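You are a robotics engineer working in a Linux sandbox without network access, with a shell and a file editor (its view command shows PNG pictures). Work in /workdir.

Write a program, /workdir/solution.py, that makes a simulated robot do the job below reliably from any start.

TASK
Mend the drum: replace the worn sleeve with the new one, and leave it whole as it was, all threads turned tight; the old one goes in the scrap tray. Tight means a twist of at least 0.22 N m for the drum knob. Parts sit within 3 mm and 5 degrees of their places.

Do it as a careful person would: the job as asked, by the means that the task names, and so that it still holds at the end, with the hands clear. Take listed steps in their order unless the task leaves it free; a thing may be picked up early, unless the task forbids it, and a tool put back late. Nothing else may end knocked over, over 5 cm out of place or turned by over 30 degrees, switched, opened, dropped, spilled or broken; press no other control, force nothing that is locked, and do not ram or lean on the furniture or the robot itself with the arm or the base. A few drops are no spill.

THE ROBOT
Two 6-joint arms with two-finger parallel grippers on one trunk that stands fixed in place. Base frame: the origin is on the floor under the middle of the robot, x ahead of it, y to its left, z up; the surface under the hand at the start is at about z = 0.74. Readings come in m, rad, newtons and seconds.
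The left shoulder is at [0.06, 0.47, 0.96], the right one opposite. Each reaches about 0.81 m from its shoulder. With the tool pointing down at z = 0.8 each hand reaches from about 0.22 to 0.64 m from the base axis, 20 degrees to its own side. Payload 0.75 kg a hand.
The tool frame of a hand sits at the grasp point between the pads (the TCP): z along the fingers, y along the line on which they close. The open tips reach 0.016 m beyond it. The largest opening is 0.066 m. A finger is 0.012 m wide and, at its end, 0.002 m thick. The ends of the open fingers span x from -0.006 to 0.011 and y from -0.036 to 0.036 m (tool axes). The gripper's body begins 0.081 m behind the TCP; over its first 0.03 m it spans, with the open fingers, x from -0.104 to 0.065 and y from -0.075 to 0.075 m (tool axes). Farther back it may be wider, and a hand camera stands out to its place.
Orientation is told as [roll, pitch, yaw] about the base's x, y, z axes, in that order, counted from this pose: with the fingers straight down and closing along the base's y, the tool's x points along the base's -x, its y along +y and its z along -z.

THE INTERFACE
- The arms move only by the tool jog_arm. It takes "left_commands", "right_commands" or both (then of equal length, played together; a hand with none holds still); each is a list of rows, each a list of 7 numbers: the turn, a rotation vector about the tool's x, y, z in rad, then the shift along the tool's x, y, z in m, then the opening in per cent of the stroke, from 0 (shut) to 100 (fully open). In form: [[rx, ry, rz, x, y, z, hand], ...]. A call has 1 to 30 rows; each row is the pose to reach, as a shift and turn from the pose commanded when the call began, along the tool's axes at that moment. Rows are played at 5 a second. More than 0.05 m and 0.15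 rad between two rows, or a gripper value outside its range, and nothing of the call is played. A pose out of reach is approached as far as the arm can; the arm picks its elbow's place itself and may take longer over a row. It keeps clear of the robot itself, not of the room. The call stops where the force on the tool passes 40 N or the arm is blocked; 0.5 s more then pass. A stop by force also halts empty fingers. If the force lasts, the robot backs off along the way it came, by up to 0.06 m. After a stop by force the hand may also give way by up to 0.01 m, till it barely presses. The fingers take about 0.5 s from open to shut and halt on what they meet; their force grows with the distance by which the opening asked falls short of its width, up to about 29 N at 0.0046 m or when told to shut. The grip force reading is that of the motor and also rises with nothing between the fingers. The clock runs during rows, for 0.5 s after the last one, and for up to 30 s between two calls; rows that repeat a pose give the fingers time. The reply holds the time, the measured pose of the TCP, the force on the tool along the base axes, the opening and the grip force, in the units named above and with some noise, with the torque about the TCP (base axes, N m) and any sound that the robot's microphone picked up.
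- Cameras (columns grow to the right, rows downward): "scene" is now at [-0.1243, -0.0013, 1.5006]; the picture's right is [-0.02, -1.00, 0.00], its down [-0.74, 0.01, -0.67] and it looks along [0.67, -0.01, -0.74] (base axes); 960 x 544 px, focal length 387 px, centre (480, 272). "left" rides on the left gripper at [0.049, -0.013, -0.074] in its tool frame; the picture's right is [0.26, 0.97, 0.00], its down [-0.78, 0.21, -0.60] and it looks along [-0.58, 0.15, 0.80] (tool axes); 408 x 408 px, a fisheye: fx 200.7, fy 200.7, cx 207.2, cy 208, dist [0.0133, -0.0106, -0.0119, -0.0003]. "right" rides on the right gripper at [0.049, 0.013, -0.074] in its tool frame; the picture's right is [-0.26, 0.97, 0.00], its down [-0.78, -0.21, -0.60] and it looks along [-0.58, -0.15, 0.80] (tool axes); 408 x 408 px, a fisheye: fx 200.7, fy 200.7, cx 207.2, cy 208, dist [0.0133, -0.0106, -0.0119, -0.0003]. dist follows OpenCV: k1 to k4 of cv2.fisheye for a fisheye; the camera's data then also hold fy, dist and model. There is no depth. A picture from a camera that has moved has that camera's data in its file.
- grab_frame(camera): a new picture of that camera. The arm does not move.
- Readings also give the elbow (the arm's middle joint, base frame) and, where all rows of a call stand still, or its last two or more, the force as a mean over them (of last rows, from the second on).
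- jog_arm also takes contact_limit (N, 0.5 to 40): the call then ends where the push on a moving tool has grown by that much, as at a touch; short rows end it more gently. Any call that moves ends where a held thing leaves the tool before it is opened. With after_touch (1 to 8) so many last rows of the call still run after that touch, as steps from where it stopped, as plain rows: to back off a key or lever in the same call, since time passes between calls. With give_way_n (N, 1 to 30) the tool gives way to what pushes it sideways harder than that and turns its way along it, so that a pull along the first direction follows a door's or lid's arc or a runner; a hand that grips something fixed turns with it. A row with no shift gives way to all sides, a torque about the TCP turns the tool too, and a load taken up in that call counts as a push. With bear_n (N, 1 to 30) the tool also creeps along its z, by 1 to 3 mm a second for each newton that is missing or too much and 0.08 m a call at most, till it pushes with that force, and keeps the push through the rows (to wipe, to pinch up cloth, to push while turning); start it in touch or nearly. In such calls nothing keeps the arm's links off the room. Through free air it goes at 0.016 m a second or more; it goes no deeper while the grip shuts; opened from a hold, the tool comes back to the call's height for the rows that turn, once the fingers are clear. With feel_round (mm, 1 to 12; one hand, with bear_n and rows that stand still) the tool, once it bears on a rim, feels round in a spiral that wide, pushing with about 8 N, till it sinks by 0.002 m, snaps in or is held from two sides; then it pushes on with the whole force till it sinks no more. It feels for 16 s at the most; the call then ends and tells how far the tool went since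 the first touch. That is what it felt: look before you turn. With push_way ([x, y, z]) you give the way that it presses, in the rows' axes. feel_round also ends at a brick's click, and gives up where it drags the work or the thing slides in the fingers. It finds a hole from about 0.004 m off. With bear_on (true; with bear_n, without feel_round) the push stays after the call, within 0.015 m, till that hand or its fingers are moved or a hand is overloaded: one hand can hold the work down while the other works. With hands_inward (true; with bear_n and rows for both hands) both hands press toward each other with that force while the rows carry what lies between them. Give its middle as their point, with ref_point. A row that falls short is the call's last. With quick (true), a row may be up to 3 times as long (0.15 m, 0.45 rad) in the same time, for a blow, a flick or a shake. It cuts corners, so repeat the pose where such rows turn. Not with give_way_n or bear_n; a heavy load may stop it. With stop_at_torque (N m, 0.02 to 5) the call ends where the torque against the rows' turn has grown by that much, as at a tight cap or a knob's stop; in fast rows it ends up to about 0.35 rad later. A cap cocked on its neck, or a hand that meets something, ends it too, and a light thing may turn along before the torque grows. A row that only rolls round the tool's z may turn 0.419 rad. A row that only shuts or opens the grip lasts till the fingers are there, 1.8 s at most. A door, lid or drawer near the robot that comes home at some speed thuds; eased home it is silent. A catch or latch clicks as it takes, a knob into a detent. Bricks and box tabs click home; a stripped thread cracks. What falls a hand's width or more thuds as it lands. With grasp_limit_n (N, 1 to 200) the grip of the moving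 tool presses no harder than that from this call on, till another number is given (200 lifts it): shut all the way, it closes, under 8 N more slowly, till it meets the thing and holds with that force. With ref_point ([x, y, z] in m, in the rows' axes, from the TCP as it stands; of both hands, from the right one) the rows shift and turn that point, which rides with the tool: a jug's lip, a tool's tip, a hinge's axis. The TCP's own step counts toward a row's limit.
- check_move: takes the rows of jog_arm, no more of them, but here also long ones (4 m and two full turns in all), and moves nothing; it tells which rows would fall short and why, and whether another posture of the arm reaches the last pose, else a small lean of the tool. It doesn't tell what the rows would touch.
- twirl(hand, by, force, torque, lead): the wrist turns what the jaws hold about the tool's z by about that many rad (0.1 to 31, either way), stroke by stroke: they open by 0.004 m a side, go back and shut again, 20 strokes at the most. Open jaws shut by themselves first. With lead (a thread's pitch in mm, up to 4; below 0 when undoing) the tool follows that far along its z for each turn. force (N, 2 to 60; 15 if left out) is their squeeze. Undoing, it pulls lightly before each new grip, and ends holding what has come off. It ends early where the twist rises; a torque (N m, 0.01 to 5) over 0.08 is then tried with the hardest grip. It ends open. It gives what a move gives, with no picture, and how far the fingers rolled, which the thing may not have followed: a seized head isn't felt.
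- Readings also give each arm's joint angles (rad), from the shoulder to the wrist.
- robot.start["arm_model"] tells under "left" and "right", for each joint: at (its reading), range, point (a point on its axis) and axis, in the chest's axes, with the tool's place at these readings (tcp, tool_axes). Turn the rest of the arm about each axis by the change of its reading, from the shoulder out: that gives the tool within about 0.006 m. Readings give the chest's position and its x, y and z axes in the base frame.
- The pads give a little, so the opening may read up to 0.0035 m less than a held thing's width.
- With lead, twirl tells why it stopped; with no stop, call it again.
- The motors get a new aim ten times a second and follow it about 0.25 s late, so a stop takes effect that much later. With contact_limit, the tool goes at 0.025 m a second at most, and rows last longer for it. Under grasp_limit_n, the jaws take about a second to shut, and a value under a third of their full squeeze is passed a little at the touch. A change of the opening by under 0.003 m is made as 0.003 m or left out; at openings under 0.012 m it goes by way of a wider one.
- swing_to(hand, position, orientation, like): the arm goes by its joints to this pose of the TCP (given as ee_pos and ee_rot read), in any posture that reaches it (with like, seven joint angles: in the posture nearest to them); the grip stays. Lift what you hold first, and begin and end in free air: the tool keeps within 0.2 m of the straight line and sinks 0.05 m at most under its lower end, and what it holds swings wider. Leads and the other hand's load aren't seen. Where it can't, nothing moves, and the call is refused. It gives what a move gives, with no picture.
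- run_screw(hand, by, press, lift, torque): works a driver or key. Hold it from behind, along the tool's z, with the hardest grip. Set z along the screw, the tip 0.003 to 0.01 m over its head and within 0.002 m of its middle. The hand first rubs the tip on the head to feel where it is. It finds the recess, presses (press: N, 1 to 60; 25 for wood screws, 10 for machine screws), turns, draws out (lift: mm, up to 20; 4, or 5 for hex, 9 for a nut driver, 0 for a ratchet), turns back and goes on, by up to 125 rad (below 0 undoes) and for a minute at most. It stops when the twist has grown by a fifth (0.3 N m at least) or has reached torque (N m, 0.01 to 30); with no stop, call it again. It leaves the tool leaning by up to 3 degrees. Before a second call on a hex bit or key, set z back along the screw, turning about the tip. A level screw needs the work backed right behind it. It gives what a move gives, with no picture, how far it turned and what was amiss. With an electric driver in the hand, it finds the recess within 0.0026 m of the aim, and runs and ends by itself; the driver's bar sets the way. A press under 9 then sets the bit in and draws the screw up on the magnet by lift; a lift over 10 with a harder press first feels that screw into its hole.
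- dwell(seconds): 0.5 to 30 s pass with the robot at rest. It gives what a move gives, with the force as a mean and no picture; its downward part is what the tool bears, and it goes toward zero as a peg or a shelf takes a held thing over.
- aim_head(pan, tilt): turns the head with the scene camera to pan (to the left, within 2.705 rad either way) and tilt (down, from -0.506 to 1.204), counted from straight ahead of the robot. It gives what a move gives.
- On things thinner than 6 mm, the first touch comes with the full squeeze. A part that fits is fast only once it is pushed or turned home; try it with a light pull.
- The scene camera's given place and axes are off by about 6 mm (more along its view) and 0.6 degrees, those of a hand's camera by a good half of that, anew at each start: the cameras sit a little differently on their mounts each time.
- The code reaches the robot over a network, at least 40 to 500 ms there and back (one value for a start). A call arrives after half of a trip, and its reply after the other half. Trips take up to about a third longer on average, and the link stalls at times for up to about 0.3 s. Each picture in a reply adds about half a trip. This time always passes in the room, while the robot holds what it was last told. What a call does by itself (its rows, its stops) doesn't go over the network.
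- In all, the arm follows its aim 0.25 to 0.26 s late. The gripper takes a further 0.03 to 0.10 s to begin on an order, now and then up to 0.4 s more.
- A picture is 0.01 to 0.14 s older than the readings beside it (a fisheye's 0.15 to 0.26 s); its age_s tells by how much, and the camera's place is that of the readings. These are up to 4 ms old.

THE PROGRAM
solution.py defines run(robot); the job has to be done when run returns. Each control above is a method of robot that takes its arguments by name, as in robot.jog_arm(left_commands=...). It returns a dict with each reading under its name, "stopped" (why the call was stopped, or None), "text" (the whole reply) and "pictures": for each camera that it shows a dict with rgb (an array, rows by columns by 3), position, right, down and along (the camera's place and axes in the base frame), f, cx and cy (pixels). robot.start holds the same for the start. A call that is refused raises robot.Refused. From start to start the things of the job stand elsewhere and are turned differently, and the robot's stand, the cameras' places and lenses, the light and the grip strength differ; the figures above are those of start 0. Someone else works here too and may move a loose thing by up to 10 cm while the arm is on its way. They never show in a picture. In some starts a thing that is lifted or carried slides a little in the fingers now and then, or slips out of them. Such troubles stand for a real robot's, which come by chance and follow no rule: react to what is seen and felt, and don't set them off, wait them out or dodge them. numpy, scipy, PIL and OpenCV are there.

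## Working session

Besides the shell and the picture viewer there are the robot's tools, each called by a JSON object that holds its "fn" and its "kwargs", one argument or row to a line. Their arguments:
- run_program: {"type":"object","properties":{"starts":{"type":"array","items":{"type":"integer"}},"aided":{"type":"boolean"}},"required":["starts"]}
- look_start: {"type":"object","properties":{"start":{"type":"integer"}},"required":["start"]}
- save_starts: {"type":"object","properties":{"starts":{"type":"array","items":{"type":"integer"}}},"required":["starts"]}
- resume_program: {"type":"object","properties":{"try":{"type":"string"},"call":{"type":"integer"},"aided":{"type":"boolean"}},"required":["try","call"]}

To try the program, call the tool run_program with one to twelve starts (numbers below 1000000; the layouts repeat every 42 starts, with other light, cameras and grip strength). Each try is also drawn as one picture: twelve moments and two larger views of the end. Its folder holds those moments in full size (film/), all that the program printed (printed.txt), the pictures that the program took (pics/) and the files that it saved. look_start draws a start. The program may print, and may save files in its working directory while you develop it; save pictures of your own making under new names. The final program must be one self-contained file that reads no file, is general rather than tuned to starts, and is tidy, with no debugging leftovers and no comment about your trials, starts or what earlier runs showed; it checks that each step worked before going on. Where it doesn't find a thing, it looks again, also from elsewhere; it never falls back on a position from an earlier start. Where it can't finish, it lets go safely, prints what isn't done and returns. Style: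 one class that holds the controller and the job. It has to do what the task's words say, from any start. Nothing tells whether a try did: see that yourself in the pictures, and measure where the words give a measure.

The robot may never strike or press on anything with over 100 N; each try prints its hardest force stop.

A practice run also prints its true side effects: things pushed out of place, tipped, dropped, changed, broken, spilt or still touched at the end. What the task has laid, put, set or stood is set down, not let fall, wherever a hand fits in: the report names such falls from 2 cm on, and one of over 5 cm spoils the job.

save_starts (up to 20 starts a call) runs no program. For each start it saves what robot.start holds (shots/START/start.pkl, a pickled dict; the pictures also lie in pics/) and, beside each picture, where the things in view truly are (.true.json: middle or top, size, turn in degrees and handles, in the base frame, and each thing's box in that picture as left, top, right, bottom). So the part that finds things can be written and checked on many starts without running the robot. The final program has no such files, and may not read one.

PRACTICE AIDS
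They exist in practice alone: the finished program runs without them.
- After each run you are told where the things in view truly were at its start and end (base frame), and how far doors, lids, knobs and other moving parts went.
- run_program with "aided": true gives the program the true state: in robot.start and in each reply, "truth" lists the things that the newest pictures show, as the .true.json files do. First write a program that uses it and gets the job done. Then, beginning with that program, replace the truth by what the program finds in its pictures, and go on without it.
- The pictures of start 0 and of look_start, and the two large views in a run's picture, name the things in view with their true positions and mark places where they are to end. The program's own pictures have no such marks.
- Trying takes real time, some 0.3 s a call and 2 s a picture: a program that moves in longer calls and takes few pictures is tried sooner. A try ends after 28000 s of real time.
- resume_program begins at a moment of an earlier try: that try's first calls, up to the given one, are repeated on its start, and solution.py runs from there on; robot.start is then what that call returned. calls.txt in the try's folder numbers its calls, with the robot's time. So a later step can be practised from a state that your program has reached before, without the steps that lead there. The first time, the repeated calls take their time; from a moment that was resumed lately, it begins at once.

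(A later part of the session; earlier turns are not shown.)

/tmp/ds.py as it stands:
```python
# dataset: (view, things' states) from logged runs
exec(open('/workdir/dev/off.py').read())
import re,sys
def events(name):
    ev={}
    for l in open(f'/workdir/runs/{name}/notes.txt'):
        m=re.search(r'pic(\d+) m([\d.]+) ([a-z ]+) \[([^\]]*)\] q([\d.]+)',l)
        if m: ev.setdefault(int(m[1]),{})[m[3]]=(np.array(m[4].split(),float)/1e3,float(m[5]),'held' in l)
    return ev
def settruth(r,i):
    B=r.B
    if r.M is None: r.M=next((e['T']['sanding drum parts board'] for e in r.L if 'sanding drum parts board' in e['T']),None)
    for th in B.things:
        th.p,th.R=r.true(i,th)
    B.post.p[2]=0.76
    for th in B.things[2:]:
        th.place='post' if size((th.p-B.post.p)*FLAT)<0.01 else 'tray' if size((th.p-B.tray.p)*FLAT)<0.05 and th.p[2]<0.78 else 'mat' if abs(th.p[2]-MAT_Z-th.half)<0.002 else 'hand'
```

```bash
cd /workdir && cat src/5_job.py; cat src/9_dev.py; cat build.sh; cat dev/ed.py
```

```text
    # ------------------------------------------------------------------ taking and leaving parts

    def close_in(self, arm, thing, lean):
        """Bring the open hand just over the thing, following it if it is moved; returns the tool's axes."""
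        if arm.opening < 100:
            self.release(arm)
        height, tilt = 0.08, thing.tilt
        for _ in range(8):
            R = self.approach(arm, thing, thing.p, lean, True)
            if R is None or thing.tilt != tilt:
                raise LookupError(f"the {thing.name} has to be taken another way")
            p, before = self.grasp_point(thing, thing.p, R), (thing.p, thing.R)
            if apart(thing.p, self.post.p) < 0.03:
                p[2] = max(p[2], SPINDLE_Z + 0.005)
            self.travel(arm, p + UP * height, R)
            self.locate(self.look(arm), thing)
            shift, spin = size(thing.p - before[0]), abs(wrap(turn_of(thing.R @ before[1].T)[2], np.pi / 3))
            if shift < 0.004 and spin < 0.1 and height < 0.05 and thing.tilt == tilt:
                return R
            height = 0.036 if shift < 0.03 else 0.08
        raise LookupError(f"the {thing.name} does not keep still")

    def hold(self, arm, thing):
        """Check that the shut fingers have the thing, and note which way in it is to point up when it is put down."""
        if thing.tilt and arm.width > 0.018:
            thing.width = arm.width
        if abs(arm.width - thing.width) > 0.004:
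            raise LookupError(f"the fingers missed the {thing.name}")
        p, R = self.pose(arm)
        thing.held = R.T @ (thing.p - p) * [1, 0, 1], R.T @ thing.R
        thing.top = thing.R.T @ turn(np.sign(lean_of(R[2])) * thing.righting * R[:, 1]) @ UP if thing.tilt else UP
        arm.load, thing.place = thing, "hand"

    def pick(self, arm, thing, lean):
        R = self.close_in(arm, thing, lean)
        p = self.grasp_point(thing, thing.p, R)
        self.move(arm, p * FLAT + UP * min(self.pose(arm)[0][2], SPINDLE_Z + 0.025), R)
        self.move(arm, p + UP * 0.006, R)
        if not thing.tilt:
            self.locate(self.look(arm), thing)
            if size(self.grasp_point(thing, thing.p, R) - p) > 0.008 or thing.tilt:
                raise LookupError(f"the {thing.name} has been moved")
        self.settle(arm, self.grasp_point(thing, thing.p, R), R, 0.0015)
        self.grip(arm, 0, grasp_limit_n=thing.squeeze)
        self.say(arm, "gripped " + thing.name)  #DEV
        self.hold(arm, thing)
        self.lift(arm)

    def lift(self, arm):
        thing, (p, R) = arm.load, self.pose(arm)
        rise = CLEAR_Z + thing.half - self.load_place(arm)[2] if apart(p, self.post.p) < 0.04 else 0.02
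        if not self.move(arm, p + UP * max(rise, 0.005), R, step=0.007, free=False):
            raise LookupError(f"the {thing.name} does not come up")
        self.gauge(arm, self.look(arm))

    @staticmethod
    def carrying_lean(arm):
        return lean_of(arm.load.held[1] @ arm.load.top)

    @staticmethod
    def carrying_pose(arm, p, R):
        """The tool's pose near R with the held part at p, the right way up."""
        offset, axes = arm.load.held
        R = turn(np.cross(R @ axes @ arm.load.top, UP)) @ R
        return p - R @ offset, R

    def hover(self, arm, p, height):
        """Carry the held part to a height over where it is to go; returns the tool's axes and a picture from there."""
        R = self.approach(arm, arm.load, p, self.carrying_lean(arm))
        if R is None:
            raise LookupError(f"the place for the {arm.load.name} is out of reach")
        self.travel(arm, *self.carrying_pose(arm, p + UP * height, R))
        view = self.look(arm)
        self.gauge(arm, view)
        return R, view

    def set_down(self, arm, spot):
        """Stand the held part at a spot on the mat, or without one in the tray."""
        thing, in_tray = arm.load, spot is None
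        for _ in range(4):
            p = self.target(thing, "tray") if in_tray else spot
            R, view = self.hover(arm, p, 0.09 if in_tray else 0.02)
            if not in_tray:
                break
            self.locate(view, self.tray)
            if size(self.target(thing, "tray") - p) < 0.008:
                p = self.target(thing, "tray")
                self.move(arm, *self.carrying_pose(arm, p + UP * 0.035, R))
                break
        else:
            raise LookupError("the tray does not keep still")
        self.move(arm, *self.carrying_pose(arm, p - UP * 0.003, R), step=0.006, free=False)
        self.say(arm, "down")  #DEV
        if self.load_place(arm)[2] > p[2] + 0.007:
            raise LookupError(f"something is in the way of the {thing.name}")
        self.release(arm, STROKE if thing.tilt else thing.width + 0.012)
        thing.p, thing.place = p, "astray" if thing.tilt else "tray" if in_tray else "mat"
        vars(thing).update(thing.lies[0], R=np.eye(3))
        tcp, R = self.pose(arm)
        self.move(arm, tcp + UP * 0.045, R)
        self.locate(self.look(arm), thing)
        if in_tray and margin(self.tray, TRAY_HALF, thing.p) < 0.018:
            thing.place = "astray"

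    def put_aside(self, arm, near):
        """Stand the held part on the nearest free spot that the arm reaches with its present hold."""
        spot = self.free_spot(arm.load, near, [(arm, self.carrying_lean(arm))])
        if spot is None:
            raise RuntimeError(f"there is no room for the {arm.load.name}")
        self.set_down(arm, spot)

    def put_on(self, arm):
        """Slip the held part over the core or the spindle, and down till it rests. The knob is kept in the hand."""
        thing = arm.load
        for _ in range(4):
            p = self.on_post(thing.seat)
            R, view = self.hover(arm, p, CLEAR_Z + thing.half - p[2])
            self.locate(view, self.post)
            if apart(self.post.p, p) < 0.004:
                break
        height = thing.entry
        for _ in range(4):
            self.move(arm, *self.carrying_pose(arm, self.on_post(height + 0.004), R))
            view = self.look(arm)
            self.gauge(arm, view)
            self.locate(view, self.post)
            self.settle(arm, *self.carrying_pose(arm, self.on_post(height + 0.003), R), 0.0008)
            self.say(arm, "over")  #DEV
            height = self.work_down(arm, R)
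            if height < thing.rest + 0.002:
                break
        else:
            raise LookupError(f"the {thing.name} does not go on")
        thing.p, thing.place = self.on_post(thing.rest), "post"
        if thing is not self.knob:
            self.release(arm)
            self.move(arm, self.pose(arm)[0] * FLAT + UP * (SPINDLE_Z + 0.025), R)
            thing.place = "lost"
            self.find(thing)

    def work_down(self, arm, R):
        """Lower the held part; where it catches, slide it to and fro across the post's axis. Returns its height."""
        thing, p, sweep = arm.load, self.load_place(arm), 0.0
        for _ in range(14):
            height = self.height(p)
            drop = 0.003 if sweep else 0.08 if thing.rest + 0.02 < height < thing.entry - 0.004 else 0.01
            goal = self.on_post(max(height - drop, thing.rest - 0.004))
            across = turn(UP * 0.3) @ unit((goal - p) * FLAT)
            self.move(arm, *self.carrying_pose(arm, goal + sweep * across, R), step=0.002 if sweep else 0.005, free=False)
            self.say(arm, f"work {sweep:.4f}")  #DEV
            last, p = p, self.load_place(arm)
            if self.height(p) < thing.rest + 0.002:
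                break
            if p[2] < (last[2] - 0.0015 if sweep else goal[2] + 0.0025):
                sweep = 0.0
            elif not sweep or apart(p, last) < 0.0007:
                sweep = np.clip(sweep + 0.0006, 0.002, 0.0045)
        return self.height(p)

    def load_place(self, arm):
        p, R = self.pose(arm)
        return p + R @ arm.load.held[0]

    def bring(self, thing, goal):
        """Take a part to the "post", the "mat" or the "tray", by way of the mat if one trip won't do."""
        for _ in range(7):
            if thing.place == goal and (goal != "post" or self.height(thing.p) < thing.rest + 0.002):
                return
            self.glance()
            arm, lean, spot = self.plan(thing, goal)
            self.note("PLAN", thing.name, goal, arm.name, lean, spot)  #DEV
            self.pick(arm, thing, lean)
            if spot is None and goal == "post":
                self.put_on(arm)
            else:
                self.set_down(arm, spot)
        raise RuntimeError(f"the {thing.name} does not get to its place")

    # ------------------------------------------------------------------ the knob

    def knob_range(self, arm):
        """The least lean with which the arm can turn the knob, and how far it can then roll to either side."""
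        p = self.on_post(self.knob.rest)
        for lean in LEANS:
            for limit in np.arange(2.6, 1.0, -0.1):
                R = self.attitude(arm, p, limit, lean)
                if self.overreach(arm, self.grasp_point(self.knob, p, R), R) < (0.0 if lean else 0.008):
                    return lean, limit
        raise RuntimeError("the knob is out of reach")

    def knob_lean(self):
        return max(self.knob_range(self.fitter)[0], self.plan(self.knob, "mat")[1])

    def knob_gap(self):
        return self.height(self.knob.p) - self.knob.seat

    def swing(self, arm, angle, lean, step=0.4, press=0.0, **options):
        """Turn the hand about the knob's axis, anticlockwise from above; False if it was stopped."""
        count = int(abs(angle) / (min(step, 0.1) if lean else step)) + 1
        angles = np.arange(1, count + 1) * angle / count
        if not lean:
            aims = arm.aim - np.outer(angles, np.eye(6)[5]) * np.sign(arm.axes[5] @ arm.tool[:, 2])
            return self.play(arm, [[0, 0, -a, 0, 0, 0] for a in angles], aims, **options)
        p = self.knob.p
        attitudes = [self.attitude(arm, p, roll, lean) for roll in self.roll_of(arm, p, self.pose(arm)[1]) + angles]
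        poses = [(self.grasp_point(self.knob, p - UP * press, R), R) for R in attitudes]
        return self.follow(arm, poses, free=arm.opening > 0, **options)

    def seize_knob(self, arm, way):
        """Take the knob by its flats at the start of a stroke; returns the lean and the stroke's angle."""
        knob = self.knob
        lean, limit = self.knob_range(arm)
        self.release(arm, 0.06)
        roll = self.roll_of(arm, knob.p, self.pose(arm)[1])
        R = self.attitude(arm, knob.p, roll, lean)
        if size(self.pose(arm)[0] - self.grasp_point(knob, knob.p, R)) > 0.01 or size(turn_of(self.pose(arm)[1].T @ R)) > 0.1:
            self.move(arm, self.grasp_point(knob, knob.p, R), R)
        self.swing(arm, -way * ((limit + way * roll) // knob.period) * knob.period, lean)
        before = knob.p
        self.locate(self.look(arm), knob)
        if apart(knob.p, before) > 0.008:
            raise LookupError("the post has been moved")
        roll = self.roll_of(arm, knob.p, self.pose(arm)[1])
        roll += wrap(self.roll_of(arm, knob.p, knob.R) - roll, knob.period)
        R = self.attitude(arm, knob.p, roll, lean)
        self.settle(arm, self.grasp_point(knob, knob.p, R), R, 0.0013)
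        self.grip(arm, 0, grasp_limit_n=200)
        if abs(arm.width - knob.width) > 0.004:
            raise LookupError("the fingers missed the knob")
        return lean, way * limit - roll

    def unscrew(self):
        """Turn the knob till a light pull lifts it off, and stand it on the mat."""
        arm, knob = self.fitter, self.knob
        if knob.place != "post":
            return
        self.close_in(arm, knob, self.knob_lean())
        for _ in range(40):
            lean, angle = self.seize_knob(arm, 1)
            gap = self.knob_gap()
            press = 0.009 if gap < 0.0015 else 0.002
            self.nudge(arm, -press)
            if gap < 0.0015:
                self.swing(arm, 0.3, lean, 0.05, press)
                self.say(arm, "crack")  #DEV
                if arm.twist < -0.8:
                    self.swing(arm, -0.2, lean, 0.05, press)
                    raise LookupError("the knob does not come loose")
                angle -= 0.3
            self.swing(arm, angle, lean, press=0.002)
            if gap + PITCH * angle / (2 * np.pi) > knob.rest - knob.seat - 0.0005:
                rise = self.nudge(arm, 0.005)
                self.say(arm, f"pull {gap * 1e3:.2f} {rise * 1e3:.1f}")  #DEV
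                if rise > 0.0025:
                    p, R = self.pose(arm)
                    knob.p = p + 0.01 * R[:, 2] - UP * knob.pinch
                    knob.R = self.attitude(arm, p, self.roll_of(arm, p, R)) @ DOWN
                    spot = self.plan(knob, "mat")[2]
                    self.hold(arm, knob)
                    self.lift(arm)
                    self.put_aside(arm, spot)
                    return
                self.nudge(arm, -0.001 - rise)
        raise RuntimeError("the knob does not come off")

    def run_down(self, arm, angle, lean):
        """One clockwise stroke, near the seat in short pieces so that the post isn't turned along. False if it binds."""
        late = self.knob_gap() + PITCH * angle / (2 * np.pi) < 0.0015
        press, pieces = (0.009, int(-angle / 0.25) + 1) if late else (0.004, 1)
        self.nudge(arm, -press)
        return all(self.swing(arm, angle / pieces, lean, 0.13 if late else 0.4, press, stop_at_torque=0.25)
                   and arm.twist < 0.35 for _ in range(pieces))

    def wind_up(self, arm):
        """Bear down and add twist in small steps; True if the knob holds against it."""
        self.nudge(arm, -0.009)
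        twists = [0.0]
        while len(twists) < 10 and min(twists[-2:]) < TIGHT:
            p, R = self.pose(arm)
            Q = turn(-0.015 * UP)
            self.send(arm, [arm.aim + self.joints_for(arm, p + 0.01 * (R - Q @ R)[:, 2], Q @ R, arm.q) - arm.q])
            twists.append(arm.twist)
        self.say(arm, f"wind {twists}")  #DEV
        return min(twists[-2:]) >= TIGHT

    def screw(self):
        """Put the knob on and turn it tight. If it doesn't follow the thread, it is taken off again."""
        arm, knob = self.fitter, self.knob
        self.bring(knob, "post")
        if not arm.load:
            self.close_in(arm, knob, self.knob_lean())
        gaps = []
        while len(gaps) < 6 or gaps[-1] < gaps[-6] - 0.0008:
            lean, angle = self.seize_knob(arm, -1)
            if self.height(knob.p) > knob.rest + 0.0022:
                self.hold(arm, knob)
                raise LookupError("the knob sits askew on the spindle")
            gaps.append(self.knob_gap())
            free = self.run_down(arm, angle, lean)
            self.say(arm, f"screw {gaps[-1] * 1e3:.1f}")  #DEV
            if not free and gaps[-1] < 0.0035 and self.wind_up(arm):
                self.release(arm)
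                self.nudge(arm, 0.03)
                self.locate(self.look(arm), knob)
                self.note("FINAL", self.knob_gap())  #DEV
                if self.knob_gap() < 0.0025:
                    return
        self.release(arm)
        self.unscrew()
        raise LookupError("the knob does not run down its thread")

    # ------------------------------------------------------------------ the job

    def get_ready(self):
        """Find the mat and what stands on it, and let each arm learn its errors from a view of the whole mat."""
        known = [self.calibrate_mount(arm) for arm in self.arms]
        self.make_way()
        if not all(mount or self.calibrate_mount(arm) for arm, mount in zip(self.arms, known)):
            raise LookupError("a hand's camera does not see its fingers")
        if not any(self.find_mat(pan, tilt) for pan, tilt in ((0.15, 0.9), (-0.15, 0.8), (0.45, 0.8))):
            raise LookupError("the mat is nowhere to be seen")
        view = self.survey()
        for thing in (self.post, self.tray, self.new):
            fit = self.detect(view, thing, self.mat.p, 0.4)
            if fit:
                self.record(thing, fit)
                self.seen(view, thing, fit)  #DEV
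            else:
                thing.place = "lost"
        for arm in sorted(self.arms, key=lambda arm: arm is self.nearer_arm(self.post.p)):
            way = (self.mat.p - arm.points[1]) * FLAT
            p = arm.points[1] + unit(way) * min(size(way), 0.5) + UP * 0.07
            self.travel(arm, p, self.attitude(arm, p))
            self.look(arm)

    def free_hands(self):
        for arm in self.arms:
            if arm.load:
                self.lift(arm)
                self.put_aside(arm, arm.load.p)
            elif arm.opening < 100:
                self.release(arm)

    def attempt(self, step, *args):
        """Do a step, beginning with free hands and every thing's place known; after a mishap, begin it again."""
        for _ in range(10):
            try:
                self.free_hands()
                for thing in self.things:
                    if thing.place == "lost":
                        self.find(thing)
                self.fitter = self.nearer_arm(self.post.p) if self.post.p[0] else None
                return step(*args)
            except LookupError as error:
                mishap = error
                self.trouble()  #DEV
        raise RuntimeError(mishap)

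    def mend(self):
        steps = [("find the things", self.get_ready),
                 ("undo the knob", self.unscrew),
                 ("put the knob aside", self.bring, self.knob, "mat"),
                 ("take the flange off", self.bring, self.flange, "mat"),
                 ("take the blue sleeve off", self.bring, self.blue, "mat"),
                 ("put the worn sleeve in the tray", self.bring, self.worn, "tray"),
                 ("fit the new sleeve", self.bring, self.new, "post"),
                 ("put the blue sleeve back", self.bring, self.blue, "post"),
                 ("put the flange back", self.bring, self.flange, "post"),
                 ("screw the knob tight", self.screw)]
        try:
            while steps:
                self.attempt(*steps[0][1:])
                steps.pop(0)
            print("The drum is mended, and the worn sleeve is in the scrap tray.")
        except RuntimeError as error:
            print(f"Stopped, as {error}. Not done: {'; '.join(step[0] for step in steps)}.")
            self.trouble()  #DEV
        for withdraw in (self.free_hands, self.make_way):
            try:
                withdraw()
            except (LookupError, RuntimeError) as error:
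                print(f"The hands may not be free and clear, as {error}.")


import pickle, traceback
np.set_printoptions(suppress=True, linewidth=200, precision=3)
NAMES={'post':'drum setting post','scrap tray':'scrap tray','knob':'drum knob','flange':'thick alloy flange','blue sleeve':'blue fine sleeve','worn sleeve':'worn sleeve','new sleeve':'new sleeve'}
class Spy:
    def __init__(s,robot): s.r=robot; s.start=robot.start; s.Refused=robot.Refused; s.T={}; s.n=0; s.t=0; s.pics=0; s.eat(robot.start)
    def eat(s,r):
        for t in r.get('truth',[]):
            if 'centre' in t: s.T[t['name']]=t
        s.t=r.get('time',s.t); s.last=r
    def __getattr__(s,k):
        def f(**a):
            s.n+=1; r=getattr(s.r,k)(**a); s.eat(r); return r
        return f
class Dev(DrumMender):
    def __init__(s,robot): s.out=open('notes.txt','w'); s.log=[]; super().__init__(Spy(robot))
    def note(s,*a): print(f'{s.robot.n} t{s.robot.t:.0f}',*a,file=s.out,flush=True)
    def snap(s,camera):
        v=super().snap(camera); v.k=len(s.log); s.log.append((s.robot.last['pictures'][camera],v,dict(s.robot.T))); v.state=next(((a.name,a.q,a.read,a.width) for a in s.arms if a.name==camera),None); return v
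    def tr(s,c):
        m=s.robot.T.get('sanding drum parts board')
        return s.mat.p+s.mat.R@turn(-UP*np.radians(m['yaw']+90))@(np.array(c)-np.r_[m['centre'][:2],MAT_Z]) if m else np.array(c)
    def seen(s,v,th,fit):
        t=s.robot.T.get(NAMES[th.name]); o=[]
        if t: o=['true',t['centre'],t.get('yaw'),t.get('tilt')]
        if th.place=='hand': o+=['held',(th.held[0]*1e3).round(1),np.degrees(th.held[1][:2,2]).round(1)]
        s.note(f'  pic{v.k} m{v.fit.quality:.2f}',th.name,(fit.p*1e3).round(1),f'q{fit.quality:.2f}',*o)
    def heard(s,arm,r):
        extra=[l for l in r['text'].split('\n') if l and not l.startswith(('left','right','chest','head','time','stops so'))]
        if extra: s.note('HEARD',extra,r[arm.name+'_wrist_force'])
    def say(s,arm,tag):
        p,R=s.pose(arm); o=[]
        if arm.load: o=['load-post',((p+R@arm.load.held[0]-s.post.p*FLAT)*1e3).round(1)]
        s.note(tag,(p*1e3).round(1),np.degrees(R[:2,2]).round(1),f'roll {s.roll_of(arm,p,R):.3f} w',arm.width,'Fz',arm.push,'Tz',arm.twist,*o)
    def trouble(s):
        import sys; e=sys.exc_info(); w=[f.name for f in traceback.extract_tb(e[2])]; s.note('TROUBLE',repr(e[1]),w); print('TROUBLE',s.robot.n,repr(e[1])); s.where(*NAMES)
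    def where(s,*names):
        if not s.robot.T: return
        s.robot.grab_frame(camera='scene'); T=s.robot.T
        s.note('TRUTH',*[f"{n} {T[NAMES[n]]['centre']} {T[NAMES[n]].get('yaw')} {T[NAMES[n]].get('tilt')};" for n in names if NAMES[n] in T])
def run(robot):
    s=Dev(robot)
    try: s.mend()
    except Exception: s.note(traceback.format_exc()); print(traceback.format_exc()[-300:])
    pickle.dump(dict(mat=(s.mat.p,s.mat.R),log=[dict(pic=p,p=v.p,R=v.R,T=T,mat_colour=v.mat_colour,arm=v.state) for p,v,T in s.log]),open('log.pkl','wb'))
#!/bin/bash
cd /workdir
if [ "$1" = final ]; then (cat src/[0-8]_*.py | grep -v '#DEV'; printf '\n\ndef run(robot):\n    DrumMender(robot).mend()\n') > solution.py; else cat src/[0-9]_*.py > solution.py; fi
python -m py_compile solution.py && wc -l solution.py
H,K,M,V,P,J,D=['/workdir/src/'+n+'.py' for n in '0_head 1_kin 2_motion 3_vision 4_plan 5_job 9_dev'.split()]
def sub(p,a,b):
    s=open(p).read(); assert a in s,(p,a); open(p,'w').write(s.replace(a,b))
def between(p,a,b,new):
    s=open(p).read(); i=s.index(a); j=s.index(b,i) if b else len(s); open(p,'w').write(s[:i]+new+s[j:])
```

```bash
cd /workdir && grep -h "pull" runs/01[789]_*/notes.txt runs/020_*/notes.txt | awk '{print $3,$4,$5, $(NF-2), $NF}' | sort -k2 -n | awk '{printf "%s %s F%s | ", $2,$3,$4} NR%6==0 {print ""}'; echo; grep -n -B12 -A40 "pull 7.5" runs/020_start27/notes.txt | cut -c1-220 | head -90
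```

```text
7.13 0.6 F-21.3 | 7.32 0.7 F-17.4 | 7.35 4.4 F-10.3 | 7.35 5.7 F-8.1 | 7.49 2.5 F-10.9 | 7.52 4.0 F-20.2 | 
7.54 4.2 F-9.4 | 7.56 1.0 F-9.0 | 7.65 7.7 F-8.7 | 7.74 4.8 F-9.4 | 7.74 6.7 F-4.7 | 7.80 4.9 F-8.9 | 
7.81 4.9 F-9.4 | 7.97 0.5 F-14.2 | 8.04 5.4 F-9.1 | 8.08 0.2 F-7.8 | 8.16 7.7 F-8.2 | 8.34 1.0 F-2.1 | 
8.93 7.8 F-9.1 | 9.00 0.2 F-13.2 | 9.13 12.1 F-2.6 | 
18-67 t92   pic11 m0.54 post [462.7 132.3 760. ] q0.72 true [0.476, 0.135, 0.816] -130.0 0
19-67 t92   pic11 m0.54 knob [462.6 132.  883. ] q0.95 true [0.476, 0.135, 0.883] -132.0 0
20-79 t108   pic12 m0.56 post [462.7 132.3 760. ] q0.72 true [0.475, 0.135, 0.816] -130.0 0
21-79 t108   pic12 m0.56 knob [462.5 131.8 884. ] q0.95 true [0.475, 0.135, 0.884] 109.0 0
22-91 t123   pic13 m0.51 post [462.8 132.3 759.7] q0.68 true [0.476, 0.135, 0.816] -130.0 0
23-91 t123   pic13 m0.51 knob [462.7 132.  885.1] q0.94 true [0.476, 0.135, 0.885] -11.0 0
24-99 t135   pic14 m0.54 post [462.8 132.  760.1] q0.69 true [0.476, 0.135, 0.816] -130.0 0
25-99 t135   pic14 m0.54 knob [462.6 131.7 886.1] q0.97 true [0.476, 0.135, 0.886] -132.0 0
26-108 t148   pic15 m0.53 post [462.9 132.1 759.9] q0.69 true [0.476, 0.135, 0.816] -130.0 0
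27-108 t148   pic15 m0.53 knob [462.9 131.8 887.2] q0.96 true [0.476, 0.135, 0.887] 108.0 0
28-118 t161   pic16 m0.54 post [462.9 132.  760. ] q0.71 true [0.476, 0.135, 0.816] -130.0 0
29-118 t161   pic16 m0.54 knob [462.9 131.7 888.1] q0.96 true [0.476, 0.135, 0.888] -12.0 0
30:123 t169 pull 7.52 4.0 [461.6 133.9 905.4] [-0.3  0.2] roll 2.582 w 0.0352 Fz -20.2 Tz 0.05
31-126 t171   pic17 m0.55 knob [459.7 135.6 898.1] q0.80 true [0.473, 0.139, 0.898] -132.0 1 held [-0.5  0.1 12.8] [0.  0.4]
32-127 t174 HEARD ['stopped in row 8 (left hand): the force on the tool passed its limit at 40 N (the readings are from after the stop); the commanded pose is now the measured one'] [-19.9, 14.6, -3.3]
33-131 t182   pic18 m0.38 knob [508.4 266.  788.8] q0.91 true [0.521, 0.269, 0.789] 96.0 1 held [-0.2  0.1 14.2] [-3.4  0. ]
34-132 t184 down [507.2 271.  779.6] [ 4. -2.] roll 0.002 w 0.0352 Fz 4.8 Tz 0.03 load-post [ 45.5 138.5 765.4]
35-136 t189   pic19 m0.39 knob [508.6 270.8 760.8] q0.99 true [0.521, 0.274, 0.761] 96.0 0
36-139 t191 PLAN flange mat left 0.0 [0.462 0.353 0.755]
37-142 t196   pic21 m0.74 post [465.7 129.8 760.1] q0.06 true [0.468, 0.172, 0.816] -155.0 0
38-142 t196 TROUBLE LookupError('the post is not where it was') ['attempt', 'bring', 'pick', 'close_in', 'locate', 'locate']
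39-143 t196 TRUTH post [0.468, 0.172, 0.816] -155.0 0; scrap tray [0.559, -0.175, 0.764] -90.0 0; knob [0.521, 0.274, 0.761] 96.0 0; flange [0.468, 0.172, 0.864] -155.0 0; blue sleeve [0.467, 0.173, 0.839] -155.0 0; worn
40-149 t207   pic23 m0.55 post [455.7 168.  759.4] q0.78 true [0.468, 0.172, 0.816] -155.0 0
41-149 t207 FIND [0.46  0.17  0.758] 0.4445919394493103 0.0
42-152 t210   pic24 m0.57 post [455.6 168.4 759.3] q0.78 true [0.468, 0.172, 0.816] -155.0 0
43-152 t210 FIND [0.463 0.132 0.76 ] 0.4219774901866913 0.0
44-155 t214   pic25 m0.49 post [455.7 168.5 759.5] q0.79 true [0.468, 0.172, 0.816] -155.0 0
45-155 t214 FIND [0.426 0.071 0.75 ] 0.4664596617221832 0.0
46-168 t236   pic29 m0.32 post [ 572.3 -195.1  758.9] q0.26 true [0.468, 0.172, 0.816] -155.0 0
47-168 t236 FIND [ 0.427 -0.209  0.75 ] 0.2247169017791748 0.0
48-171 t240 TROUBLE RuntimeError('the post is nowhere to be seen') ['mend', 'attempt', 'find']
49-172 t240 TRUTH post [0.468, 0.172, 0.816] -155.0 0; scrap tray [0.559, -0.175, 0.764] -90.0 0; knob [0.521, 0.274, 0.761] 96.0 0; flange [0.468, 0.172, 0.864] -155.0 0; blue sleeve [0.467, 0.173, 0.839] -155.0 0; worn
```

```bash
cd /workdir && cat dev/off.py; cat /tmp/c4.py; cat /tmp/c3.py; cat dev/mont.py; ls runs | wc -l; df -h /workdir | tail -1
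```

```text
import sys; sys.path.insert(0,'/workdir/dev')
import glob,pickle,time,numpy as np
from lib import start,truth,dots
src=''.join(open(f).read() for f in sorted(glob.glob('/workdir/src/[0-8]_*.py')))
exec(src)
np.set_printoptions(suppress=True,linewidth=200,precision=2)
NAMES={'post':'drum setting post','scrap tray':'scrap tray','knob':'drum knob','flange':'thick alloy flange','blue sleeve':'blue fine sleeve','worn sleeve':'worn sleeve','new sleeve':'new sleeve'}
class Rb:
    def __init__(s,d): s.start=d; s.cur=d
    def grab_frame(s,camera): return s.cur
    def dwell(s,seconds): return None
    def aim_head(s,pan,tilt): return None
class Off(DrumMender):
    def take(s,r):
        if r: super().take(r)
    def note(s,*a): s.noted=a
    def seen(s,v,t,f): s.lastseen=f
def setmat(B,T):
    m=T['sanding drum parts board'];B.mat.p=np.array([*m['centre'][:2],MAT_Z]);B.mat.R=turn(UP*np.radians(m['yaw']+90))
def pic(v,k=1): return cv2.resize((v.rgb[:,:,::-1]*255).astype(np.uint8),None,fx=k,fy=k,interpolation=cv2.INTER_CUBIC)
def draw(B,im,k=1): dots(im,B.last_fit.uv,k); dots(im,B.last_fit.hit,k,(0,0,255))
def sheet(ims,c=4):
    if not ims: return
    while len(ims)%c: ims.append(ims[0]*0)
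    cv2.imwrite('/workdir/v/z.png',np.vstack([np.hstack(ims[i:i+c]) for i in range(0,len(ims),c)]))
class Run:
    def __init__(s,name):
        d=pickle.load(open(f'/workdir/runs/{name}/log.pkl','rb')); s.L=d['log']; s.r=Rb(start(0)); s.B=Off(s.r); s.B.mat.p,s.B.mat.R=d['mat']; s.M=s.L[0]['T'].get('sanding drum parts board')
    def view(s,i):
        e=s.L[i]; s.r.cur={'pictures':{'c':e['pic']}}; v=s.B.snap('c'); v.p,v.R,v.mat_colour=e['p'],e['R'],e['mat_colour']
        if e.get('arm'):
            _,q,(p,R),w=e['arm']; pc=e['pic']; Q=v.R@np.array([pc['right'],pc['down'],pc['along']]); p=v.p+Q@(p-pc['position']); R=Q@R
            v.fingers=[(p + R @ [0, side * (w / 2 + 0.7 * radius), z], radius) for side in (-1, 1) for z, radius in ((0.006, 0.008), (-0.012, 0.016), (-0.036, 0.026), (-0.06, 0.032))]
        return v
    def true(s,i,th):
        t=s.L[i]['T'][NAMES[th.name]]; Q=s.B.mat.R@turn(-UP*np.radians(s.M['yaw']+90))
        return s.B.mat.p+Q@(np.array(t['centre'])-np.r_[s.M['centre'][:2],MAT_Z]),Q@turn(UP*np.radians(t['yaw'] or 0))
# re-run locate on all logged hand views of loose things; compare with the logged result
exec(open('/tmp/ds.py').read())
S={}
for f in sorted(glob.glob('runs/'+sys.argv[1])):
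    name=f[5:]; r=Run(name); B=r.B; ev=events(name)
    for i,e in ev.items():
        for th in B.things[1:]:
            if th.name in e and not e[th.name][2] and th.name in sys.argv[2:] and 'dist' in r.L[i]['pic']:
                try: settruth(r,i)
                except Exception: continue
                if th.place not in('mat','tray'): continue
                v=r.view(i); ft=B.detect(v,th,th.p+[.03,.04,0],0.13)
                if not ft or size(ft.p-e[th.name][0])>.003 or ft.quality<.45: print(name,i,th.name,ft and ((ft.p-th.p)*1e3,ft.quality,ft.score),(e[th.name][0]-th.p)*1e3,e[th.name][1])
                if ft: S.setdefault(th.name,[]).append((ft.score,ft.quality))
for k,a in S.items(): print(k,len(a),np.percentile(a,[0,10,50],axis=0).T.ravel())
exec(open('/tmp/ds.py').read())
ims=[]
for arg in sys.argv[1:]:
    name,tn,idx=arg.split(':'); r=Run(name); B=r.B
    for i in (range(*map(int,idx.split('-'))) if '-' in idx else map(int,idx.split(','))):
        settruth(r,i); v=r.view(i); th=getattr(B,tn); th.fallen=True; th.place='lost'; t0=time.time()
        sc=v.dist is None
        f=B.detect(v,th,B.mat.p if sc else th.p+[.02,.03,0],0.45 if sc else 0.15)
        best={}
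        for g in B.all_fits:
            k=round(np.degrees(g.lie['tilt']))
            if k not in best or g.quality+g.score>sum(best[k]): best[k]=(g.score,g.quality)
        print(name,tn,i,'d%.2f'%size(v.p-th.p),'true',r.L[i]['T'][NAMES[th.name]]['tilt'],'|',f and '%.0f %s yaw %.0f'%(np.degrees(np.arccos(f.R[2,2])),((f.p-th.p)*1e3).round(0),np.degrees(np.arctan2(f.R[1,0],f.R[0,0]))),*['%d:%.2f/%.2f'%(k,*b) for k,b in best.items()],'t%.1f'%(time.time()-t0))
        if f and not sc:
            sh=Bag(**dict(vars(th),**f.lie)); B.refine(v,sh,f.p,f.R,[1e-5]*6,(2.5,)); im=pic(v,2.5); draw(B,im,2.5)
            im=cv2.getRectSubPix(im,(250,250),tuple(map(float,B.project(v,f.p)*2.5))); cv2.putText(im,str(i),(5,25),0,0.7,(0,255,255),2); ims.append(im)
sheet(ims[:24],6)
import sys,cv2,numpy as np,pickle
# mont.py cols scale run:idx,idx ...
cols=int(sys.argv[1]);k=float(sys.argv[2]);ims=[]
for a in sys.argv[3:]:
    d,idx=a.split(':'); L=pickle.load(open('/workdir/runs/'+d+'/log.pkl','rb'))['log']
    for n in idx.split(','):
        im=L[int(n)]['pic']['rgb'][:,:,::-1]
        if im.shape[0]>408: im=im[100:508,276:684]
        im=cv2.resize(im,None,fx=k,fy=k,interpolation=cv2.INTER_CUBIC); cv2.putText(im,d[9:]+':'+str(int(n)%len(L)),(5,25),0,0.7,(0,255,255),2); ims.append(im)
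while len(ims)%cols: ims.append(ims[0]*0)
cv2.imwrite('/workdir/v/z.png',np.vstack([np.hstack(ims[i:i+cols]) for i in range(0,len(ims),cols)]))
59
/dev/vda        252G  5.0G   77G   7% /
```

```bash
cd /workdir && cat /tmp/ds.py; grep -n -B8 -A10 "HEARD" runs/020_start31/notes.txt | cut -c1-200 | head -60; grep -n -B4 -A3 "HEARD" runs/020_start7/notes.txt | cut -c1-250 | head -30
```

```text
# dataset: (view, things' states) from logged runs
exec(open('/workdir/dev/off.py').read())
import re,sys
def events(name):
    ev={}
    for l in open(f'/workdir/runs/{name}/notes.txt'):
        m=re.search(r'pic(\d+) m([\d.]+) ([a-z ]+) \[([^\]]*)\] q([\d.]+)',l)
        if m: ev.setdefault(int(m[1]),{})[m[3]]=(np.array(m[4].split(),float)/1e3,float(m[5]),'held' in l)
    return ev
def settruth(r,i):
    B=r.B
    if r.M is None: r.M=next((e['T']['sanding drum parts board'] for e in r.L if 'sanding drum parts board' in e['T']),None)
    for th in B.things:
        th.p,th.R=r.true(i,th)
    B.post.p[2]=0.76
    for th in B.things[2:]:
        th.place='post' if size((th.p-B.post.p)*FLAT)<0.01 else 'tray' if size((th.p-B.tray.p)*FLAT)<0.05 and th.p[2]<0.78 else 'mat' if abs(th.p[2]-MAT_Z-th.half)<0.002 else 'hand'
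44-155 t307   pic23 m0.23 post [546.9 175.  760.9] q0.81 true [0.551, 0.165, 0.816] -135.0 0
45-155 t307   pic23 m0.23 knob [546.7 175.4 888.9] q0.89 true [0.551, 0.165, 0.888] -143.0 0
46-159 t316 pull 7.56 1.0 [542.2 172.4 901.5] [12.9 10. ] roll 1.189 w 0.0353 Fz -9.0 Tz 0.18
47-164 t325   pic24 m0.23 post [542.8 174.2 760.8] q0.83 true [0.547, 0.164, 0.816] -134.0 0
48-164 t325   pic24 m0.23 knob [542.7 174.3 889.3] q0.87 true [0.547, 0.164, 0.888] -23.0 0
49-173 t339 pull 7.97 0.5 [536.7 172.2 898.8] [13.7  8.6] roll 1.104 w 0.0353 Fz -14.2 Tz -0.02
50-178 t348   pic25 m0.22 post [540.6 174.7 760.9] q0.78 true [0.544, 0.165, 0.816] -133.0 0
51-178 t348   pic25 m0.22 knob [540.4 174.9 889.7] q0.92 true [0.544, 0.165, 0.888] 90.0 0
52:184 t359 HEARD ['stopped in row 3 (left hand): the force on the tool passed its limit at 40 N (the readings are from after the stop); the commanded pose is now the measured one'] [-2.1, -0.2, -2.1]
53-184 t359 pull 8.34 1.0 [533.5 169.8 902.4] [12.3  9.9] roll 1.207 w 0.0353 Fz -2.1 Tz -0.05
54-189 t367   pic26 m0.25 post [535.3 172.4 760.5] q0.78 true [0.539, 0.163, 0.816] -133.0 0
55-189 t367   pic26 m0.25 knob [535.2 172.7 890.1] q0.89 true [0.539, 0.163, 0.889] -144.0 0
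56-197 t380 pull 9.13 12.1 [532.5 169.6 915.3] [14.4  9.5] roll 1.196 w 0.0353 Fz -2.6 Tz 0.09
57-200 t382   pic27 m0.47 knob [534.9 170.6 913.2] q0.85 true [0.539, 0.161, 0.912] -25.0 1 held [ 0.9  0.1 13.5] [-16.9  -0.4]
58-203 t388   pic28 m0.30 knob [502.3 310.5 781.2] q0.88 true [0.509, 0.302, 0.78] -80.0 1 held [ 1.   0.1 13.4] [-17.1  -0.3]
59-204 t389 down [501.2 312.5 775. ] [16.4 -6.1] roll 0.003 w 0.0353 Fz 13.6 Tz 0.08 load-post [-31.1 139.1 762. ]
60-208 t394   pic29 m0.35 knob [504.8 311.2 761.7] q0.94 true [0.511, 0.303, 0.761] -80.0 0
61-211 t396 PLAN flange mat left 0.15 [0.583 0.332 0.755]
62-214 t400   pic31 m0.39 post [536.  171.6 759.7] q0.79 true [0.539, 0.163, 0.816] -133.0 0
--
129-387 t615   pic73 m0.56 blue sleeve [535.5 171.1 840.3] q0.50 true [0.539, 0.164, 0.839] -134.0 0
130-387 t615 ONPOST blue sleeve 0.0015775295044932747 0.00038567941295084495 0.5
131-389 t616 PLAN flange post left 0.15 None
132-392 t621   pic75 m0.37 flange [585.9 331.5 756.2] q1.00 true [0.591, 0.322, 0.755] -118.0 0
133-395 t623   pic76 m0.26 flange [585.5 331.  756. ] q1.00 true [0.591, 0.322, 0.755] -118.0 0
134-399 t627   pic77 m0.19 flange [585.2 331.  756.1] q0.95 true [0.591, 0.322, 0.755] -118.0 0
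135-402 t630 gripped flange [584.7 331.7 769.1] [ 8.1 -2.4] roll -0.002 w 0.0515 Fz 4.4 Tz -0.09
136-405 t632   pic78 m0.22 flange [584.9 331.5 776.5] q0.84 true [0.591, 0.322, 0.775] -118.0 0 held [ 1.6 -0.  12.7] [-8.5  0. ]
137:406 t635 HEARD ['stopped in row 6 (left hand): the held thing left the tool; the commanded pose is now the measured one'] [-1.9, 0.0, -0.9]
138-406 t635 TROUBLE LookupError('the flange slipped out of the fingers') ['attempt', 'bring', 'put_on', 'hover', 'travel', 'fly', 'follow', 'send', 'play']
139-407 t635 TRUTH post [0.539, 0.163, 0.816] -133.0 0; scrap tray [0.529, -0.148, 0.764] -90.0 0; knob [0.511, 0.303, 0.761] -80.0 0; flange [0.59, 0.322, 0.755] -123.0 0; blue sleeve [0.539, 0.164, 
140-414 t646   pic80 m0.52 flange [584.5 332.8 757.1] q1.00 true [0.59, 0.322, 0.755] -123.0 0
141-414 t646 FIND [0.585 0.333 0.755] 0.9397298097610474 0.0
142-416 t647 PLAN flange post left 0.15 None
143-419 t650   pic82 m0.38 flange [584.3 331.9 755. ] q1.00 true [0.59, 0.322, 0.755] -123.0 0
144-422 t653   pic83 m0.28 flange [583.8 331.7 755.6] q1.00 true [0.59, 0.322, 0.755] -123.0 0
145-426 t656   pic84 m0.20 flange [583.6 331.6 755.4] q0.97 true [0.59, 0.322, 0.755] -123.0 0
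146-428 t659 gripped flange [584.6 331.  769.6] [ 8.5 -2.1] roll -0.004 w 0.0515 Fz 4.6 Tz -0.09
147-431 t662   pic85 m0.22 flange [583.  331.4 778.3] q0.88 true [0.589, 0.322, 0.777] -122.0 0 held [ 3.2 -0.2 13.3] [-8.9  0.4]
--
249-659 t1049   pic114 m0.42 post [537.1 171.2 760.3] q0.78 true [0.541, 0.163, 0.816] -133.0 0
250-659 t1049   pic114 m0.42 knob [537.4 171.3 881.1] q0.84 true [0.541, 0.163, 0.881] 29.0 0
251-670 t1064 screw 0.3 [537.8 172.1 892.8] [ 0.7 -9.2] roll -0.970 w 0.0353 Fz 4.4 Tz 0.08
252-674 t1071   pic115 m0.28 post [537.8 170.6 760.3] q0.81 true [0.542, 0.162, 0.816] -133.0 0
253-674 t1071   pic115 m0.28 knob [538.3 170.5 880.1] q0.96 true [0.542, 0.162, 0.88] -88.0 0
254-682 t1081 screw -0.7 [538.4 172.3 891.7] [-0.6 -8.7] roll -1.076 w 0.0353 Fz 6.8 Tz 0.12
255-687 t1089   pic116 m0.45 post [537.8 170.4 760.4] q0.85 true [0.542, 0.162, 0.816] -133.0 0
256-687 t1089   pic116 m0.45 knob [537.6 170.1 880.9] q0.83 true [0.542, 0.162, 0.88] -154.0 0
257:695 t1099 HEARD ['stopped in row 4 (left hand): the torque grew by the amount asked; the commanded pose is now the measured one'] [-8.4, 7.2, -0.1]
258-695 t1099 screw -0.0 [534.5 169.4 894.6] [17.   3.6] roll 0.817 w 0.0353 Fz -0.1 Tz -0.19
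259-705 t1107 wind [0.0, 0.14, 0.35, 0.26, 0.27, 0.2, 0.28, 0.33, 0.21, 0.29] [535.5 169.5 894.1] [17.7  1.3] roll 0.701 w 0.0353 Fz 11.5 Tz 0.29
260-709 t1110   pic117 m0.69 post [538.5 170.3 760.3] q0.88 true [0.543, 0.162, 0.816] -134.0 0
261-709 t1110   pic117 m0.69 knob [538.8 170.3 880.3] q0.90 true [0.543, 0.162, 0.88] -172.0 0
262-722 t1128 screw -0.5 [540.  173.2 892.3] [ -3.1 -17. ] roll -1.216 w 0.0353 Fz 2.9 Tz 0.19
263-726 t1135   pic118 m0.48 post [539.4 170.3 760.2] q0.86 true [0.544, 0.161, 0.816] -134.0 0
264-726 t1135   pic118 m0.48 knob [539.2 170.  880.5] q0.86 true [0.544, 0.161, 0.88] 78.0 0
265:729 t1140 HEARD ['stopped in row 4 (left hand): the torque grew by the amount asked; the commanded pose is now the measured one'] [-7.8, 7.2, -2.8]
266-729 t1140 screw -0.2 [536.5 169.6 892.5] [17.6  1. ] roll 0.676 w 0.0353 Fz -2.8 Tz -0.26
267-733 t1143 wind [0.0, 0.13, 0.51, 0.65] [537.  169.5 892.1] [18.   0.8] roll 0.671 w 0.0353 Fz 11.9 Tz 0.65
268-737 t1148   pic119 m0.71 post [539.2 170.2 760.6] q0.76 true [0.544, 0.161, 0.816] -134.0 0
38-127 t201   pic23 m0.27 post [322.8 209.8 759.1] q0.68 true [0.317, 0.209, 0.816] -38.0 0
39-129 t204 gripped flange [323.8 207.9 875.6] [-0.1 -0.1] roll 0.006 w 0.0528 Fz 9.0 Tz -0.1
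40-132 t207   pic24 m0.32 flange [321.1 210.6 897.7] q0.91 true [0.316, 0.21, 0.898] -39.0 0 held [ 2.4  0.2 12.6] [ 0.1 -0.8]
41-135 t214   pic25 m0.31 flange [277.2 426.9 777. ] q0.61 true [0.272, 0.426, 0.776] -5.0 1 held [ 2.7 -0.1 11.6] [-1.1 -0.3]
42:136 t216 HEARD ['stopped in row 5 (left hand): the force on the tool passed its limit at 46 N (the readings are from after the stop); the commanded pose is now the measured one'] [-5.2, -0.7, 5.5]
43-136 t216 down [280.  425.5 767.3] [ 1.5 -0.5] roll 0.014 w 0.0528 Fz 5.5 Tz 0.12 load-post [-45.1 216.1 755.6]
44-140 t221   pic26 m0.39 flange [278.3 426.1 754.7] q0.98 true [0.272, 0.425, 0.755] -4.0 0
45-143 t224 PLAN blue sleeve mat left 0.0 [0.396 0.327 0.769]
--
151-424 t618   pic80 m0.27 knob [323.9 208.7 880.1] q0.84 true [0.319, 0.207, 0.881] 48.0 0
152-444 t644 screw 0.7 [323.7 208.4 888.5] [ 0.1 -0.6] roll -2.575 w 0.0355 Fz 15.2 Tz 0.16
153-448 t650   pic81 m0.30 post [324.5 208.4 759. ] q0.67 true [0.319, 0.207, 0.816] -38.0 0
154-448 t650   pic81 m0.30 knob [324.5 208.4 879.2] q0.85 true [0.319, 0.207, 0.88] 169.0 0
155:461 t666 HEARD ['stopped in row 2 (left hand): the torque grew by the amount asked; the commanded pose is now the measured one'] [3.3, -2.6, 1.0]
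156-461 t666 screw -0.3 [324.8 206.7 888.6] [ 0.5 -1.6] roll -0.469 w 0.0358 Fz 1.0 Tz -0.15
157-466 t672 wind [0.0, 0.22, 0.45, 0.53, 0.65] [325.6 206.4 888. ] [ 0.8 -2.5] roll -0.471 w 0.0358 Fz 16.8 Tz 0.65
158-470 t677   pic82 m0.31 post [325.  207.4 758.5] q0.72 true [0.32, 0.207, 0.816] -38.0 0
```

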